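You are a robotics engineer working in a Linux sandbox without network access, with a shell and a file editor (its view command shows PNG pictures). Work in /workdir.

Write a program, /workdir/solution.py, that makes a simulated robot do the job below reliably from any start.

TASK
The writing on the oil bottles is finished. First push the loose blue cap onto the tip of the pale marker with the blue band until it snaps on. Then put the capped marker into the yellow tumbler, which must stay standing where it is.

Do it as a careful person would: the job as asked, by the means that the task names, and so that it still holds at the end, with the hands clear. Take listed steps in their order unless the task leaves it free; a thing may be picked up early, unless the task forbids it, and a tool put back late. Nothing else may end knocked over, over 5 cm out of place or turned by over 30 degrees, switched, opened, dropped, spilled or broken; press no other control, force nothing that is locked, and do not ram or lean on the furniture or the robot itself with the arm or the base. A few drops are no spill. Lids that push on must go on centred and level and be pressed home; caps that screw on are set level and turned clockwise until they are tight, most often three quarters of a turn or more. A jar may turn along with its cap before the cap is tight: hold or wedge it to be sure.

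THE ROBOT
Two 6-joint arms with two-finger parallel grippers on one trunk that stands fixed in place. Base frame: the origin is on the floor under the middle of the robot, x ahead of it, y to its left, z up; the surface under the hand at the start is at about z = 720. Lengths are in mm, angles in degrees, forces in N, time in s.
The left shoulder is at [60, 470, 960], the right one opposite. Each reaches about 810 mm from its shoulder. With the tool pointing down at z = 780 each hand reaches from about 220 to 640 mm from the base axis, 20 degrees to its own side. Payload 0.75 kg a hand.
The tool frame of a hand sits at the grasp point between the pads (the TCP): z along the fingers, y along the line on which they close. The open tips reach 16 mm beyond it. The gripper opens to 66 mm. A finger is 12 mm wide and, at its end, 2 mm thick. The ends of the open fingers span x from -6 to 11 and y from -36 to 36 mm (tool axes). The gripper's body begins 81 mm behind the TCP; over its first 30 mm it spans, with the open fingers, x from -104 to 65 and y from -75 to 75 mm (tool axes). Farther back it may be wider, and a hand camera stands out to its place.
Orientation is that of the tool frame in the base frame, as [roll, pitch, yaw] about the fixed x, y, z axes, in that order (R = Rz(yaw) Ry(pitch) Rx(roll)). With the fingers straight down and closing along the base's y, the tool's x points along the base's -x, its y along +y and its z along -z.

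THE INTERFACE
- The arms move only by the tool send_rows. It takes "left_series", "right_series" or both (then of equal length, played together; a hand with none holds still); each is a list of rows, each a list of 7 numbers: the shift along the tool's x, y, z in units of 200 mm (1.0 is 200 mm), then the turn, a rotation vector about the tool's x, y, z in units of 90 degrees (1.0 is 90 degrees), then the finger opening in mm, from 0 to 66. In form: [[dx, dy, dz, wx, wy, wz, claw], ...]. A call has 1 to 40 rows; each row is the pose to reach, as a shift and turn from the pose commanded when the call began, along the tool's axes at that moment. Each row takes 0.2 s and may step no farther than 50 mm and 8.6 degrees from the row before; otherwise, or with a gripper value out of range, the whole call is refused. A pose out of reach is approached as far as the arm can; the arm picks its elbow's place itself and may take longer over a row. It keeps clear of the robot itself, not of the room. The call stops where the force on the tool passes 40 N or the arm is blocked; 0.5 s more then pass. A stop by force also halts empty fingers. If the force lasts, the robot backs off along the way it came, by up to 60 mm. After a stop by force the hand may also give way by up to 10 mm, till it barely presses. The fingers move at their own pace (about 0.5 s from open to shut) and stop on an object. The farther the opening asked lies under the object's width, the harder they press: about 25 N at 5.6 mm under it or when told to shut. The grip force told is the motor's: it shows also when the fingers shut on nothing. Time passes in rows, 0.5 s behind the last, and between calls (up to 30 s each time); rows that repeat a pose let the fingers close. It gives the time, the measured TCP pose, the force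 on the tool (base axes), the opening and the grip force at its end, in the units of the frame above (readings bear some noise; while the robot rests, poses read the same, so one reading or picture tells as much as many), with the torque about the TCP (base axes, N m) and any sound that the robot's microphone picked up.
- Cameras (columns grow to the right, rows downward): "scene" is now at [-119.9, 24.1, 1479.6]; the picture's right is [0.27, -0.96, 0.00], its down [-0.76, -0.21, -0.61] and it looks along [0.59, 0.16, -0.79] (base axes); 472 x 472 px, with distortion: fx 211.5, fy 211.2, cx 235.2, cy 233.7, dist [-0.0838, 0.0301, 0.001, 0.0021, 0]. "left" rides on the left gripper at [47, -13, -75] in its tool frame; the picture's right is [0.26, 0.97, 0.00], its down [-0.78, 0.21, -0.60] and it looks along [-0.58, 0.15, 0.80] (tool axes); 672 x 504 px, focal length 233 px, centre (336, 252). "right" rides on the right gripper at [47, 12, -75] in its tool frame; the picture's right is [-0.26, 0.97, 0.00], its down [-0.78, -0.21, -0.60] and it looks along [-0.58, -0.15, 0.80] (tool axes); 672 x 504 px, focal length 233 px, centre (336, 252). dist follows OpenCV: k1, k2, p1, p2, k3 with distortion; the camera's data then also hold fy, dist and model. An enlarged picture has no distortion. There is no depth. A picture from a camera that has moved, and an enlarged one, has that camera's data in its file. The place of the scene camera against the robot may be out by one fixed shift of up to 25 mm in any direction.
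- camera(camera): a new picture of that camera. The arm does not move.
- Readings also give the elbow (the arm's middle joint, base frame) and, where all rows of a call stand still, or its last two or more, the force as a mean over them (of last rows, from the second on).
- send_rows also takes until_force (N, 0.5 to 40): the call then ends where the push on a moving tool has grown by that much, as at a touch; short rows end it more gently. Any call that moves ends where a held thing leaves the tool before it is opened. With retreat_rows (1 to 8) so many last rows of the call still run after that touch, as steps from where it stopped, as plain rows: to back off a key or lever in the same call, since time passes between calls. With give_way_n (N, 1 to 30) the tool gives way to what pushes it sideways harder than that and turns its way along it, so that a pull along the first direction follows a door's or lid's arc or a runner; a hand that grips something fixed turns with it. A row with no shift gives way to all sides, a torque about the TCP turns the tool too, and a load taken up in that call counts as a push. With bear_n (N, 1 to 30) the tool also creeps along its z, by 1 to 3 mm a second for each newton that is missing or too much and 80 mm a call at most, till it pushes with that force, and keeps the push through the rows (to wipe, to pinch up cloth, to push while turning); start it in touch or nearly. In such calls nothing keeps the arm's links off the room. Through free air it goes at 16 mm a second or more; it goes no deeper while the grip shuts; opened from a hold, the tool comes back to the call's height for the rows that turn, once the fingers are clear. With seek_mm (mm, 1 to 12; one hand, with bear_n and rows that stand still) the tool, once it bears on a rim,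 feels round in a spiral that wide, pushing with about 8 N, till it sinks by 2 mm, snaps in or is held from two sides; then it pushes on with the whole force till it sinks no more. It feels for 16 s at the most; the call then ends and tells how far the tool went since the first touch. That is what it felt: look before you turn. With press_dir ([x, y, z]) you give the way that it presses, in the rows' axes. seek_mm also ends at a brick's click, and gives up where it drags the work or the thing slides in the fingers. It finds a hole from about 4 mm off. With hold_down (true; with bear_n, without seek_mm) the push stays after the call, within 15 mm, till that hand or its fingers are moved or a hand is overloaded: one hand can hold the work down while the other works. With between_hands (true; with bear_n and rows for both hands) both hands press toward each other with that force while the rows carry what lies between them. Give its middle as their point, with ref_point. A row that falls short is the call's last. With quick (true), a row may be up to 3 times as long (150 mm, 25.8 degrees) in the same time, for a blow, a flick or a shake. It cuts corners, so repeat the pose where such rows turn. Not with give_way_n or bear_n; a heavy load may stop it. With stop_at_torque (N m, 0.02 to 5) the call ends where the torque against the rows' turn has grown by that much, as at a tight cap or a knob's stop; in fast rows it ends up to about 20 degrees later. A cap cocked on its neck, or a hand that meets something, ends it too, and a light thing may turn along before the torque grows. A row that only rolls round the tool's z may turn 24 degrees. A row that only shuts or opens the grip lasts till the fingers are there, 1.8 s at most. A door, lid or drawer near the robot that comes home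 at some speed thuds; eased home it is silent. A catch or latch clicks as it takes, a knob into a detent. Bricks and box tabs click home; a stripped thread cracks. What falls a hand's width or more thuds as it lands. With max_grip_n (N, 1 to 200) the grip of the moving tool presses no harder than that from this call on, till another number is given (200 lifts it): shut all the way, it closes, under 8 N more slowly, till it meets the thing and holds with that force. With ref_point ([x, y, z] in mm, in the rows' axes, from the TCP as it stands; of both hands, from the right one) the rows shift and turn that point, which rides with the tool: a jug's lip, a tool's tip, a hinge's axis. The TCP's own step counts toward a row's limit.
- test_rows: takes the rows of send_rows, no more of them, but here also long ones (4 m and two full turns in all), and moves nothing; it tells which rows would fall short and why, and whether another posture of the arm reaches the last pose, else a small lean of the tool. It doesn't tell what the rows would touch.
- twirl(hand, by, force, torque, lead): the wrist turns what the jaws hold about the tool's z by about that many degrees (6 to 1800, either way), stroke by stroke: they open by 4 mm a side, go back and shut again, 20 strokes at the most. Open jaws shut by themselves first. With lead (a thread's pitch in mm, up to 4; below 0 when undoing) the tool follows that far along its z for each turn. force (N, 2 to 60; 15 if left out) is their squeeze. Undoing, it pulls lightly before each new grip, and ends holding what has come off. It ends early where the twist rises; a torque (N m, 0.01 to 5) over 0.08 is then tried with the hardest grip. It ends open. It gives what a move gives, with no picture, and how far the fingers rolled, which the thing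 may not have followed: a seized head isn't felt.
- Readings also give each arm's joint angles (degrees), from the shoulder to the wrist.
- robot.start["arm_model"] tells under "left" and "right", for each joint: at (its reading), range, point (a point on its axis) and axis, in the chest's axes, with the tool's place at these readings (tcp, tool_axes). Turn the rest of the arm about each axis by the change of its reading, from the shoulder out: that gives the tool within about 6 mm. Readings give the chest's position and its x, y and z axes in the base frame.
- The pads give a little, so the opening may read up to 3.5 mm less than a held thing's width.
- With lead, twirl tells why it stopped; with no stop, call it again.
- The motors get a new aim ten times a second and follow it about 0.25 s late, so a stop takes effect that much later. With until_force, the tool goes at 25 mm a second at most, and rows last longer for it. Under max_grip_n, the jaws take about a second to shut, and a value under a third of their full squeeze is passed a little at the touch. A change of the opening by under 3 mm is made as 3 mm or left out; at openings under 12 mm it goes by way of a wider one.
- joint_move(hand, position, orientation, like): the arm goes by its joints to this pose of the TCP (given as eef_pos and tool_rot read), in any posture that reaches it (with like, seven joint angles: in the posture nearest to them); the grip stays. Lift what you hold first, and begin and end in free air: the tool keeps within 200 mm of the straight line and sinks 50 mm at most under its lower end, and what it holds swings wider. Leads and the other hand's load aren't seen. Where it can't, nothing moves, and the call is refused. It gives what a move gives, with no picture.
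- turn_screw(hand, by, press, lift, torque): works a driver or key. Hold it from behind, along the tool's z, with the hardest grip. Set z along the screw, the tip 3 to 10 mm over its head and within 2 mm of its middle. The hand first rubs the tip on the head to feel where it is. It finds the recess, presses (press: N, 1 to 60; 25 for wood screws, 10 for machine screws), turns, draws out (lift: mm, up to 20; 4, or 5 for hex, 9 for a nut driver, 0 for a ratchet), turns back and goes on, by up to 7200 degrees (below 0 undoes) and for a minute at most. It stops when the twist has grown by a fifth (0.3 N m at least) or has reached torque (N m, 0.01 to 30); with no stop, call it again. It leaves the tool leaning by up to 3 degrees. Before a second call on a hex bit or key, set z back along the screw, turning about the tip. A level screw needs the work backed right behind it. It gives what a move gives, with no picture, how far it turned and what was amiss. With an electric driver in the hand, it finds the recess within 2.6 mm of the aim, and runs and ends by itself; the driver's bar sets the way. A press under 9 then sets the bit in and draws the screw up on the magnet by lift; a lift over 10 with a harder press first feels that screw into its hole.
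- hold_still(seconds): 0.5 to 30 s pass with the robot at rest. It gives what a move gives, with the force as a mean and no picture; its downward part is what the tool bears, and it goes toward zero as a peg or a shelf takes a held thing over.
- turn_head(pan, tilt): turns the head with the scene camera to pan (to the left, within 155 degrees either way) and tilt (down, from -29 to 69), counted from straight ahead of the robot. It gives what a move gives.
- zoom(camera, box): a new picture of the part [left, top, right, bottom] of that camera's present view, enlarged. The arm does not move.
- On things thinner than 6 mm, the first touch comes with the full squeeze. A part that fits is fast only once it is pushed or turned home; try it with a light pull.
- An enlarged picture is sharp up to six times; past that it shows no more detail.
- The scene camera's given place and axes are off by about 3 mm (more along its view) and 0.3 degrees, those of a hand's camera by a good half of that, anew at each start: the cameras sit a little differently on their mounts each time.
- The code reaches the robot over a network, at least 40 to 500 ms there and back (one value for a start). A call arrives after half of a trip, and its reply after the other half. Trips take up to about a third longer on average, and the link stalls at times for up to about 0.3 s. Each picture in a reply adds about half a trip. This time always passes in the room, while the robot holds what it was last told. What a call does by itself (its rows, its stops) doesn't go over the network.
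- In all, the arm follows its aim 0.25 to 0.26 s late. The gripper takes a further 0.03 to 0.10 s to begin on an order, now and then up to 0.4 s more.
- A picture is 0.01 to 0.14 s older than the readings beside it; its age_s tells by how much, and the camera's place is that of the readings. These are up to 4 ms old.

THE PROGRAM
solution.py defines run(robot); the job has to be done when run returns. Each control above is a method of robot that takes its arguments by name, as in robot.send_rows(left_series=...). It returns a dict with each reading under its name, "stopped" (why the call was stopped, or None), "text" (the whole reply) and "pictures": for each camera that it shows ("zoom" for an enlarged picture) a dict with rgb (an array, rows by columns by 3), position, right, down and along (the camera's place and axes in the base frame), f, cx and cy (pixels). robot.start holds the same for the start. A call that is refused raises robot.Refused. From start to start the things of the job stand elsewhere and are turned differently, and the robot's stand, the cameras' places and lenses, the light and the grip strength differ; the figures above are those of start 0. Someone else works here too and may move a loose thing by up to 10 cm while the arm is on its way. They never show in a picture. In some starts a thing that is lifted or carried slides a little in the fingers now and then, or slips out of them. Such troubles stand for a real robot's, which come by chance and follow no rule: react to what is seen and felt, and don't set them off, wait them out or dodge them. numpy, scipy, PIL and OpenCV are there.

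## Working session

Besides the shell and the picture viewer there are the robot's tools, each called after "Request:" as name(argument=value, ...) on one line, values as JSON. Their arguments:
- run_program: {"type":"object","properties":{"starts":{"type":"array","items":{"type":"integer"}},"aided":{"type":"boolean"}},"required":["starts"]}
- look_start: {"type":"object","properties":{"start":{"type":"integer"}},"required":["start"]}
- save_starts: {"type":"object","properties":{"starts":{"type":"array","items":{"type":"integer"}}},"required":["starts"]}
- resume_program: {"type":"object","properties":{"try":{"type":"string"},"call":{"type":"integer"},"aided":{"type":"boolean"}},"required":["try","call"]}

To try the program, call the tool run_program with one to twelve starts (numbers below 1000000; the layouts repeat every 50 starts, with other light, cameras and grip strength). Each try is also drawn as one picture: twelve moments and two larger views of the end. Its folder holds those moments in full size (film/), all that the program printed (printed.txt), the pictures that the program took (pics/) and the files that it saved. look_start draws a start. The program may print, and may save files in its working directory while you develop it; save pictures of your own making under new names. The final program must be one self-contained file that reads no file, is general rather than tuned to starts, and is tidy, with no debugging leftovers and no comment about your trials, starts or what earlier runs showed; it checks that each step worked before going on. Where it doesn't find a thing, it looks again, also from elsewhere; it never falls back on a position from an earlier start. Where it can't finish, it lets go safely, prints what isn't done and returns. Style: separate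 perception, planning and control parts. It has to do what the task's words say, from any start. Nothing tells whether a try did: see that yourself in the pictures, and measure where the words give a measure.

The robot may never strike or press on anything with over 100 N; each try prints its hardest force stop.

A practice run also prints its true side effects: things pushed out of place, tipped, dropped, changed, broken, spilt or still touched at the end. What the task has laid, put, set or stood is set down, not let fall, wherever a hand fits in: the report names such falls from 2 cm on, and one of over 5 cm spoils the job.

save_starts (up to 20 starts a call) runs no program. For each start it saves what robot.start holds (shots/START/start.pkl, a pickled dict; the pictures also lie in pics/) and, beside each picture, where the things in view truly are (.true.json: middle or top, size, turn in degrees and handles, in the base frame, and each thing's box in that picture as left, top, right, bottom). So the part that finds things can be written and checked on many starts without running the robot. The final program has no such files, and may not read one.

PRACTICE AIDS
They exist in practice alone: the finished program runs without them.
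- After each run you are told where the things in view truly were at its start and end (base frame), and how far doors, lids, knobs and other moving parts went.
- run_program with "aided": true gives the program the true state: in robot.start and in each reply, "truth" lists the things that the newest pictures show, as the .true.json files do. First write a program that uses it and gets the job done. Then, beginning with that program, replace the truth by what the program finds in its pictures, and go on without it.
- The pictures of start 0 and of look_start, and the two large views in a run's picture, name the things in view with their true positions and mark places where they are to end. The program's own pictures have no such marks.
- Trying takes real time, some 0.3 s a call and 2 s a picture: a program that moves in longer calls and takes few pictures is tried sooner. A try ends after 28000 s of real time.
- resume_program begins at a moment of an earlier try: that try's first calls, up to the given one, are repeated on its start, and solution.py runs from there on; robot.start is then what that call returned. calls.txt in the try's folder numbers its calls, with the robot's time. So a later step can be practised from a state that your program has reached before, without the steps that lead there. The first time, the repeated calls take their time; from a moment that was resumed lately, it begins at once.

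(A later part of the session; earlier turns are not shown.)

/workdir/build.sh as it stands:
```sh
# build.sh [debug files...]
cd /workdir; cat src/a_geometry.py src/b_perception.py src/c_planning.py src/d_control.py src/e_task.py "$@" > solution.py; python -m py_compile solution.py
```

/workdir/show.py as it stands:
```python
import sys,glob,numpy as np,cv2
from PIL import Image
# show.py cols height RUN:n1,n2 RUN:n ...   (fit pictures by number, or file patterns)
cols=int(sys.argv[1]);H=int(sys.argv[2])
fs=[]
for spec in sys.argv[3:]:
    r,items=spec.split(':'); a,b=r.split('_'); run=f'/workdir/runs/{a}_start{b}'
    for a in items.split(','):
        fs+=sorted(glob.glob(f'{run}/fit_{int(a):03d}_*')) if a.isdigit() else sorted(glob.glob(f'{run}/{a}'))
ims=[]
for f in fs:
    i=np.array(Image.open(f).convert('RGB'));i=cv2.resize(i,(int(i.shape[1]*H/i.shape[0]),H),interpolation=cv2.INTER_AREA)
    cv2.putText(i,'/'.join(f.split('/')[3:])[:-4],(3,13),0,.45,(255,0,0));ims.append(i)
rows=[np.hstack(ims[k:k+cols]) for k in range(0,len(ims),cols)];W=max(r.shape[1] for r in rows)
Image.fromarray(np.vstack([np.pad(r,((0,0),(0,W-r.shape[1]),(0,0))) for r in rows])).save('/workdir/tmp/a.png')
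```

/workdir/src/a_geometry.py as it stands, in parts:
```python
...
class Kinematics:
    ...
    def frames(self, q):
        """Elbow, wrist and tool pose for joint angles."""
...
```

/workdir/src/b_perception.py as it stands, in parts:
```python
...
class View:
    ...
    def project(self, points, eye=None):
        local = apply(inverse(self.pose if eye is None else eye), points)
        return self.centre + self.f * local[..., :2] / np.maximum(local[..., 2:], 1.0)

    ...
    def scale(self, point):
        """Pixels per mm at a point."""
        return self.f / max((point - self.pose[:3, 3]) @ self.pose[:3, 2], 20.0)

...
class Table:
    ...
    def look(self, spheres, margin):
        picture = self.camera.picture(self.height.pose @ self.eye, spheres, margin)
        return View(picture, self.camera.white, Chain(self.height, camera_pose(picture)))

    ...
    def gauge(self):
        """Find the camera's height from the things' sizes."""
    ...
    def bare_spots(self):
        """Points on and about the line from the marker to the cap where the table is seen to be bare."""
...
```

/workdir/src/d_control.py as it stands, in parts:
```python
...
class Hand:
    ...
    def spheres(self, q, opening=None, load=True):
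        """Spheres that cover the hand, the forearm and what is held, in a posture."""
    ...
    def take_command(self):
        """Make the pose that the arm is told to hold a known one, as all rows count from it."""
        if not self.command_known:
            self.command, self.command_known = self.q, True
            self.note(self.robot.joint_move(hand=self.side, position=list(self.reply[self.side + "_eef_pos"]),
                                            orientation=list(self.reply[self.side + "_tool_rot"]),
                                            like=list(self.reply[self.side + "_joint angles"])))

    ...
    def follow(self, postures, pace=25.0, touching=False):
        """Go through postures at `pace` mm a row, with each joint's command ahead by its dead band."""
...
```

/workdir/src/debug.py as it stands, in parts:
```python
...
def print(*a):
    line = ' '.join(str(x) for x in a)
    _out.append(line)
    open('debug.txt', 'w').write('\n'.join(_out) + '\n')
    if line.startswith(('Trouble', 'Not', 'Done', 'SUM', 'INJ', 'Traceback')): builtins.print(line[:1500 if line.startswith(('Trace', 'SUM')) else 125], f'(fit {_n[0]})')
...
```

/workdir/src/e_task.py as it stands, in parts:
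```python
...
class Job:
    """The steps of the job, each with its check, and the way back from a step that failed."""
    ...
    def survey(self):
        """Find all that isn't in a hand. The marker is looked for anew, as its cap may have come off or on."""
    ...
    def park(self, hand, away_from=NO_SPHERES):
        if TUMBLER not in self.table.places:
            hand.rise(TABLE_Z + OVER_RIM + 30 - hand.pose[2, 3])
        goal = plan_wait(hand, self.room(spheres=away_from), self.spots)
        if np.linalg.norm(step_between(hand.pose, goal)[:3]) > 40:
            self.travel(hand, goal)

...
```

View /workdir/tmp/a.png

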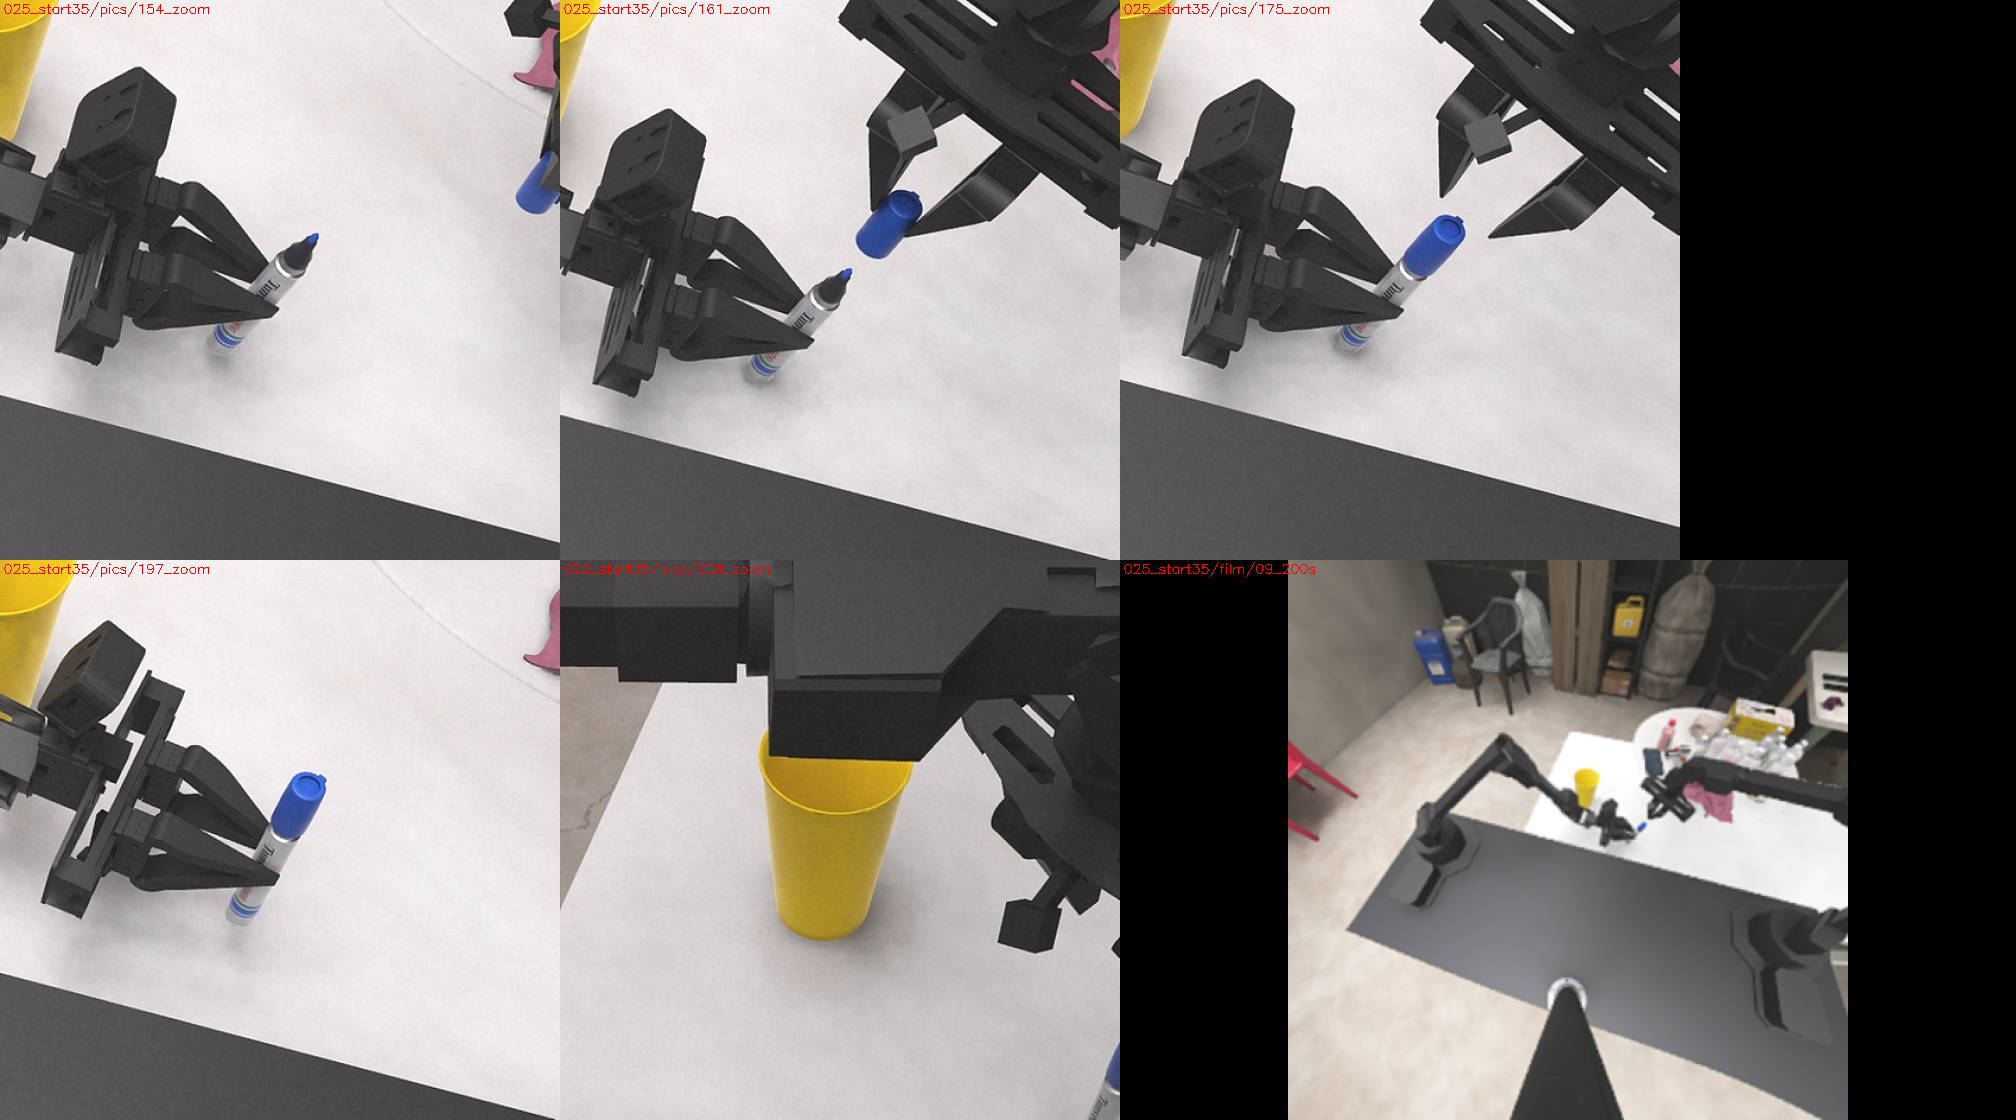

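```bash
cd /workdir && cat > tmp/probe.py <<'E'

from PIL import Image
def run(robot):
    job = Job(robot)
    for h in job.hands: h.take_command()
    job.survey(); job.table.gauge(); job.spots = job.table.bare_spots()
    job.park(job.right)
    h = job.left
    h.opening = 18.0
    n = 0
    for q in ([-50, 25, 92, -126, 70, 154], [-50, 25, 92, -90, 70, 154], [-50, 25, 92, -45, 70, 90], [-50, 20, 85, 0, 60, 0], [-50, 20, 85, 45, 70, 0], [-50, 25, 92, 90, 70, 0], [-50, 25, 92, 135, 70, 0], [-50, 25, 92, 135, 25, 0]):
        h.follow([np.array(q, float)])
        e, w, t = h.arm.frames(h.q)
        v = job.table.look(np.array([np.r_[w, 120], np.r_[t[:3, 3], 30], np.r_[(w + e) / 2, 30]]), 10)
        im = cv2.resize(v.rgb, None, fx=1.5, fy=1.5, interpolation=cv2.INTER_CUBIC)
        im = (255 * (im / 255) ** 0.6).astype(np.uint8)
        for s in h.spheres(h.q)[6:]:
            cv2.circle(im, tuple(int(c) for c in 1.5 * v.project(s[:3])), int(1.5 * s[3] * v.scale(s[:3])), (0, 200, 0), 1)
        for r in (50, 60, 70):
            cv2.circle(im, tuple(int(c) for c in 1.5 * v.project(w)), int(1.5 * r * v.scale(w)), (255, 0, 0), 1)
        Image.fromarray(im).save(f'probe_{n}.png'); n += 1
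        print(h.q.round(), w.round())
E
bash build.sh tmp/probe.py; grep -n "position" shots/0/pics/000_scene.json | head -2; python - <<'E'
import json,glob
import numpy as np
# starts whose scene camera is given most truly: compare given and gauged tumbler places
import re
for d in sorted(glob.glob('/workdir/runs/02[13]_start*')):
    l=[x for x in open(d+'/debug.txt') if x.startswith('survey')][0]
    print(d[-12:],re.findall(r"'marker': \(array\(\[([^\]]*)",l))
E
```

```text
1:{"position": [-119.9, 24.1, 1479.6], "right": [0.2666, -0.9638, 0.0], "down": [-0.7609, -0.2104, -0.6139], "along": [0.5917, 0.1636, -0.7894], "f": 211.5, "cx": 235.2, "cy": 233.7, "fy": 211.2, "dist": [-0.0838, 0.0301, 0.001, 0.0021, 0], "model": "radial", "age_s": 0.095}
/021_start50 ['358.6,  71.5, 729. ']
/021_start51 ['394.7, 123.2, 729. ']
/021_start53 ['361.3, 123.4, 729. ']
/021_start55 ['357.2,  46.2, 729. ']
/021_start57 ['413.8,  70.4, 729. ']
/021_start59 ['344.2,  64.4, 729. ']
/021_start60 ['407.4,  48.9, 729. ']
/021_start62 ['365.6,  66.7, 729. ']
/021_start64 ['363.4,  51. , 729. ']
/021_start65 ['363.3,  58.7, 729. ']
/021_start66 ['404.4,  47.1, 729. ']
/021_start67 ['315. ,  96.4, 729. ']
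023_start101 ['405.6, 119.9, 729. ']
023_start102 ['360.6, 117. , 729. ']
023_start103 ['363. , 119.4, 729. ']
023_start104 ['413.3,  76.3, 729. ']
023_start106 ['402.7,  80.8, 729. ']
023_start108 ['324.6, 110.2, 729. ']
023_start109 ['363.4,  73.9, 729. ']
023_start111 ['404.8,  41. , 729. ']
023_start113 ['352.5,  50.2, 729. ']
023_start117 ['297.5,  95.6, 729. ']
023_start118 ['417.4, 103.5, 729. ']
023_start119 ['414.4,  18.8, 729. ']
```

Request:
run_program(starts=[113])

```text
start 113: the program ran to its end; ended at 40 s after 28 calls; force stops 0; side effects: none; picture: runs/026_start113/film.png
truly, at the start (base frame, mm): blue marker middle [352.0, 59.0, 729.0], turned -2.0 degrees; yellow tumbler middle [457.0, 116.0, 791.0], turned 80.0 degrees; blue marker cap middle [340.0, -121.0, 738.0], turned -90.0 degrees
truly, at the end (base frame, mm): blue marker middle [352.0, 59.0, 729.0], turned -2.0 degrees; yellow tumbler middle [457.0, 116.0, 791.0], turned 80.0 degrees; blue marker cap middle [340.0, -121.0, 738.0], turned -90.0 degrees; near sanitiser bottle press disc middle [761.0, -278.0, 882.0], turned to 14.0 degrees (shut 0.0, open 22.0); maroon rag middle [617.0, -371.0, 731.0], its own corners [[577.0, -232.0, 721.0], [501.0, -457.0, 727.0], [676.0, -468.0, 724.0], [711.0, -320.0, 725.0]], 63% lying open; black phone middle [747.0, -123.0, 725.0], turned -78.0 degrees; white cap middle [761.0, -279.0, 868.0], turned -52.0 degrees; red cap middle [857.0, -154.0, 858.0], turned -38.0 degrees
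truly, parts that move: near sanitiser bottle press disc turns from 0 (shut) to 22 (open) degrees: 14 at the start, 14 to 14 on the way, 14 at the end
[ -50.   25.   92. -126.   70.  154.] [ 347.  127. 1069.]
[-50.  25.  92. -89.  70. 154.] [ 349.  127. 1073.]
[-50.  25.  92. -45.  70.  90.] [ 348.  127. 1070.]
[-50.  20.  85.  -0.  60.   0.] [ 347.  128. 1146.]
[-50.  20.  85.  45.  70.  -0.] [ 349.  126. 1145.]
[-50.  25.  92.  90.  70.  -0.] [ 348.  127. 1071.]
[-50.  25.  92. 135.  70.   0.] [ 348.  127. 1071.]
[-50.  25.  92. 136.  25.  -1.] [ 349.  127. 1069.]
```

```bash
cd /workdir && bash build.sh && python show.py 3 660 026_113:probe_[0-5].png
```

```text
(no output)
```

View /workdir/tmp/a.png

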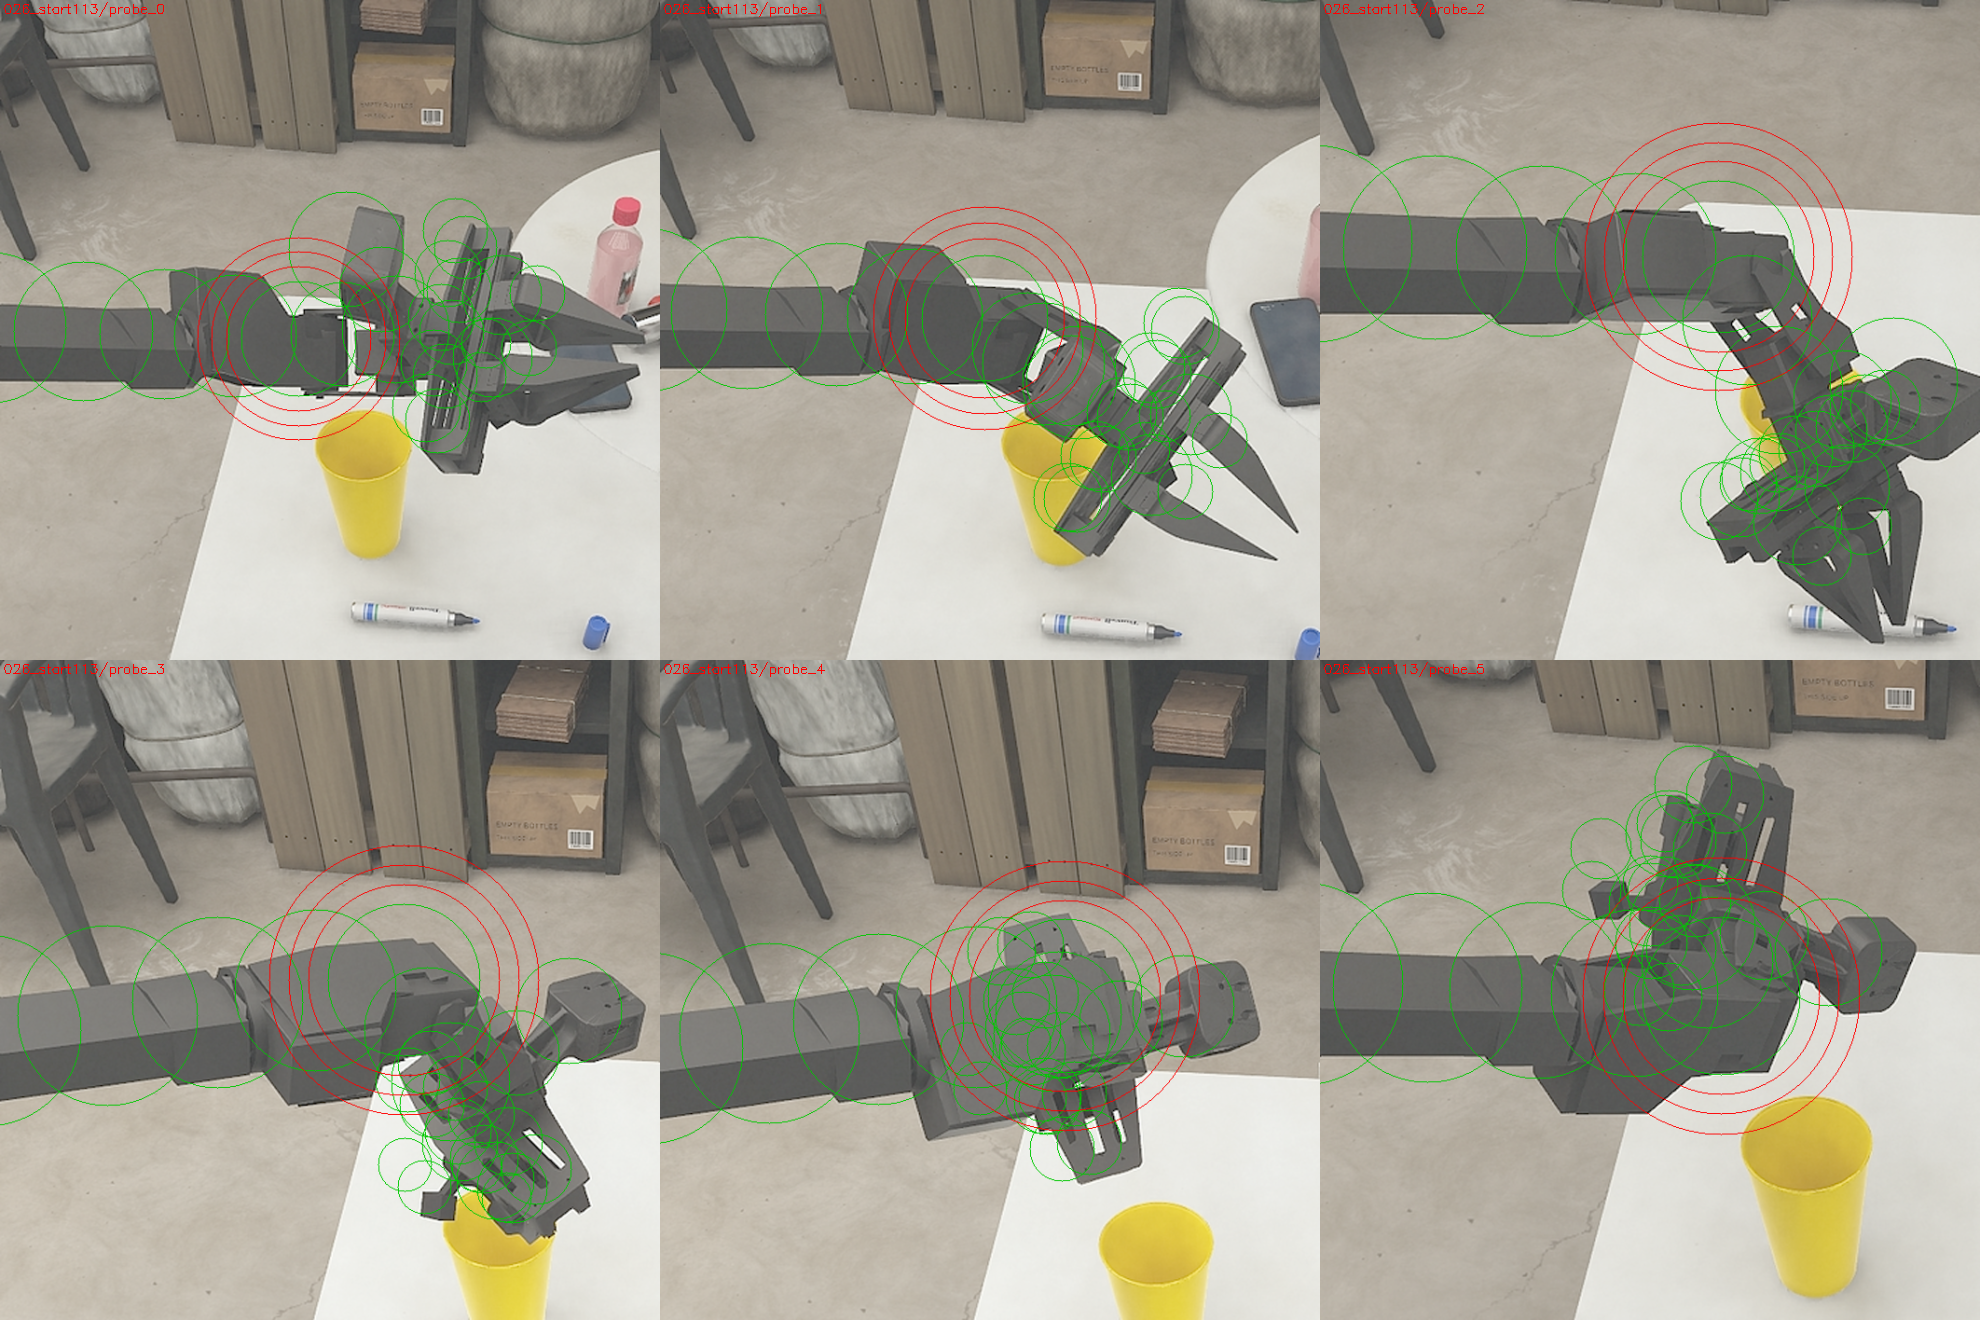

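```bash
cd /workdir && wc -l src/*.py && cat src/d_control.py
```

```text
  235 src/a_geometry.py
  606 src/b_perception.py
  393 src/c_planning.py
  197 src/d_control.py
  123 src/debug.py
  457 src/e_task.py
  130 src/faults.py
 2141 total


# ======================================================================================
# Control
# ======================================================================================

ROW_UNITS = np.array([200.0] * 3 + [90.0] * 3)
STIFFNESS = np.array([3.5] * 3 + [1.05] * 3)        # of the joints, in N m per degree
OFFSET_SPREAD = np.array([1.0, 0.7, 1.0, 3.0, 2.0, 3.5, 10.0, 10.0, 4.0])
OFFSET_DRIFT = np.array([0.3, 0.25, 0.3, 1.5, 1.2, 1.5, 2.5, 2.5, 1.5])     # from one posture to quite another


class Hand:
    """One arm with its gripper and camera. It is sent to true poses, and makes up for its joints' friction."""

    def __init__(self, robot, side):
        self.robot, self.side = robot, side
        self.arm = Kinematics(robot.start["arm_model"][side], np.array(robot.start["chest position"], float))
        self.camera, self.mount = Camera(robot, side), None
        self.offsets, self.covariance = np.zeros(9), np.diag(OFFSET_SPREAD ** 2)
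        self.extra_lag = np.zeros((2, 6))
        self.held, self.grip = None, None       # the shape in the fingers and its pose in the tool frame
        self.ready = False                      # whether that grip suits what comes next
        self.tried = []                         # the shapes and grips that it has gone for so far
        self.opening, self.heard = 66.0, ""
        self.note(robot.start)
        self.fitted_at, self.command = self.q, self.q
        self.command_known = False
        self.start_mount = inverse(self.arm.frames(self.q)[2]) @ camera_pose(self.camera.whole)

    # ---- where it is

    def note(self, reply):
        self.reply, self.width = reply, reply[self.side + "_gripper_width"]
        self.heard += reply.get("heard") or ""
        rotation = Rotation.from_euler("xyz", reply[self.side + "_tool_rot"], degrees=True).as_matrix()
        self.note_pose(pose(rotation, reply[self.side + "_eef_pos"]))

    def note_pose(self, reading):
        q = self.arm.solve(reading)
        self.q = self.q if q is None else q

    @property
    def pose(self):
        return self.arm.true_pose(self.q, self.offsets)

    @property
    def load(self):
        """The pose of the held thing."""
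        return self.pose @ self.grip

    @property
    def eye(self):
        return self.pose @ (self.start_mount if self.mount is None else self.mount)

    @property
    def has_something(self):
        return self.opening == 0 and 9 < self.width < 38

    def posture_for(self, tool):
        q = self.arm.solve(shifted(tool, -self.offsets[6:]))
        return None if q is None else q - self.offsets[:6]

    def spheres(self, q, opening=None, load=True):
        """Spheres that cover the hand, the forearm and what is held, in a posture."""
        elbow, wrist, tool = self.arm.frames(q + self.offsets[:6])
        parts = [placed(tool, hand_spheres(self.width if opening is None else opening)),
                 np.c_[np.linspace(wrist, elbow, 7), np.full(7, 40.0)]]
        if load and self.held:
            parts.append(thing_spheres(self.held, tool @ self.grip))
        return np.vstack(parts) + np.r_[self.offsets[6:], 0]

    # ---- its camera

    def look(self, spheres, margin, offsets=None):
        """A View from the hand's camera; with offsets, one by which these can be fitted."""
        picture = self.camera.picture(self.eye, spheres, margin)
        if self.mount is None:
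            self.mount = inverse(self.arm.frames(self.q)[2]) @ camera_pose(picture)
        self.note_pose(camera_pose(picture) @ inverse(self.mount))
        tool = ToolPose(self.arm, self.q, offsets) if offsets else self.pose
        return View(picture, self.camera.white, Chain(tool, self.mount))

    def doubt(self):
        """Offsets to be fitted anew; they drift the more, the farther the arm has moved since the last fit."""
        drift = OFFSET_DRIFT * min(0.3 + np.abs(self.q - self.fitted_at).max() / 100, 1.2)
        return Offsets(self.offsets, self.covariance + np.diag(drift ** 2))

    def believe(self, offsets):
        self.offsets, self.covariance, self.fitted_at = offsets.values, offsets.covariance, self.q

    # ---- moving

    def take_command(self):
        """Make the pose that the arm is told to hold a known one, as all rows count from it."""
        if not self.command_known:
            self.command, self.command_known = self.q, True
            self.note(self.robot.joint_move(hand=self.side, position=list(self.reply[self.side + "_eef_pos"]),
                                            orientation=list(self.reply[self.side + "_tool_rot"]),
                                            like=list(self.reply[self.side + "_joint angles"])))

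    def lag(self, q):
        """By how much each joint stays over its command after it moved down the scale, and up it."""
        out = np.hypot(*(self.arm.frames(q)[1] - self.arm.shoulder)[:2])
        return self.extra_lag + [[0.13, 0.9 + 0.0039 * out, 0.8, 0.3, 0.3, 0.2],
                                 [-0.13, 0.2, -0.25, -0.3, -0.3, -0.2]]

    def at_ease(self, q):
        """The command that leaves the joints' friction unloaded at a posture, so that they don't creep."""
        return q - self.lag(q).mean(axis=0)

    def row_to(self, command):
        step = step_between(self.arm.frames(self.command)[2], self.arm.frames(command)[2])
        return [float(v) for v in np.r_[step / ROW_UNITS, self.opening]]

    def play(self, commands):
        """Send joint commands as rows of tool poses, within the limits of rows and calls."""
        dense, last = [], self.command
        for command in commands:
            span = step_between(self.arm.frames(last)[2], self.arm.frames(command)[2])
            count = int(max(np.linalg.norm(span[:3]) / 40, np.linalg.norm(span[3:]) / 7.5)) + 1
            dense += list(np.linspace(last, command, count + 1)[1:])
            last = command
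        while dense:
            rows = list(itertools.takewhile(lambda row: np.linalg.norm(row[3:6]) < 1.6, map(self.row_to, dense[:40])))
            reply = self.robot.send_rows(**{self.side + "_series": rows})
            self.note(reply)
            if reply["stopped"]:
                self.command, self.command_known = self.q, False
                raise Trouble(f"the {self.side} hand was stopped: {reply['stopped']}")
            self.command, dense = dense[len(rows) - 1], dense[len(rows):]

    def follow(self, postures, pace=25.0, touching=False):
        """Go through postures at `pace` mm a row, with each joint's command ahead by its dead band."""
        commands, q, over = [], self.q, self.q - self.command
        ways = np.full(6, -1)
        for goal in postures:
            moving = np.abs(goal - q) > 0.04
            ways[moving] = (goal > q)[moving]
            span = step_between(self.arm.frames(q)[2], self.arm.frames(goal)[2])
            count = int(max(np.linalg.norm(span[:3]) / pace, np.abs(goal - q).max() / (0.25 * pace))) + 1
            for between in np.linspace(q, goal, count + 1)[1:]:
                over = np.where(moving, self.lag(between)[ways, range(6)], over)
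                commands.append(between - over)
            q = goal
        self.play(commands + [commands[-1], commands[-1], self.at_ease(q)])
        if not touching:
            missed = np.where(ways >= 0, self.q - q, 0)
            self.extra_lag[ways, range(6)] = np.clip(self.extra_lag[ways, range(6)] + 0.7 * missed, -0.8, 0.8)

    def glide(self, goal, pace=12.0, tolerance=None, touching=False):
        """Go straight to a tool pose; with a tolerance, correct till the fingertips are that near."""
        start = self.pose
        span = step_between(start, goal)
        count = int(max(np.linalg.norm(span[:3]) / 25, np.linalg.norm(span[3:]) / 8)) + 1
        postures = [self.posture_for(start @ twist(span * k / count)) for k in range(1, count + 1)]
        if any(self.arm.slack(q) < -6 for q in postures):
            raise Trouble(f"the {self.side} hand can't go straight to its goal")
        self.follow(postures, pace, touching)
        for _ in range(3 if tolerance else 0):
            if np.linalg.norm(apply(self.pose, PAD) - apply(goal, PAD)) < tolerance:
                break
            self.follow(postures[-1:], pace)

    def rise(self, height):
        """Go up by `height`, and toward the shoulder as far as the reach demands."""
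        inward = unit((self.arm.shoulder - self.pose[:3, 3]) * [1, 1, 0])
        goals = [shifted(self.pose, height * (Z + share * inward)) for share in (0, 0.2, 0.5)]
        goal = next((goal for goal in goals if self.arm.slack(self.posture_for(goal)) > -6), None)
        if height > 0 and goal is not None:
            self.glide(goal, touching=True)

    def set_fingers(self, opening):
        self.opening = opening
        self.play([self.at_ease(self.q)] * 4)

    def let_go(self, opening):
        self.held, self.ready = None, False
        self.set_fingers(opening)

    def hold_still(self):
        self.note(self.robot.hold_still(seconds=0.5))

    def press(self, done):
        """Bear straight ahead with the fingertips, harder and harder, till done() or till they sink.

        Each joint's command leads by what its share of the force will bend it, so the push stays in line.
        """
        start, rest = self.pose, self.at_ease(self.q)
        levers = np.array([apply(self.arm.true_pose(self.q + 0.01 * e, self.offsets), PAD) - apply(start, PAD)
                           for e in np.eye(6)])
        strain = levers / np.radians(0.01) / 1000 @ start[:3, 2] / STIFFNESS
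        for force in range(6, 46, 3):
            self.play([rest + (force - 1.5) * strain, rest + force * strain])
            if done() or np.linalg.norm(apply(self.pose, PAD) - apply(start, PAD)) > 10:
                break
        self.play(np.linspace(self.command, rest, 4)[1:])
```

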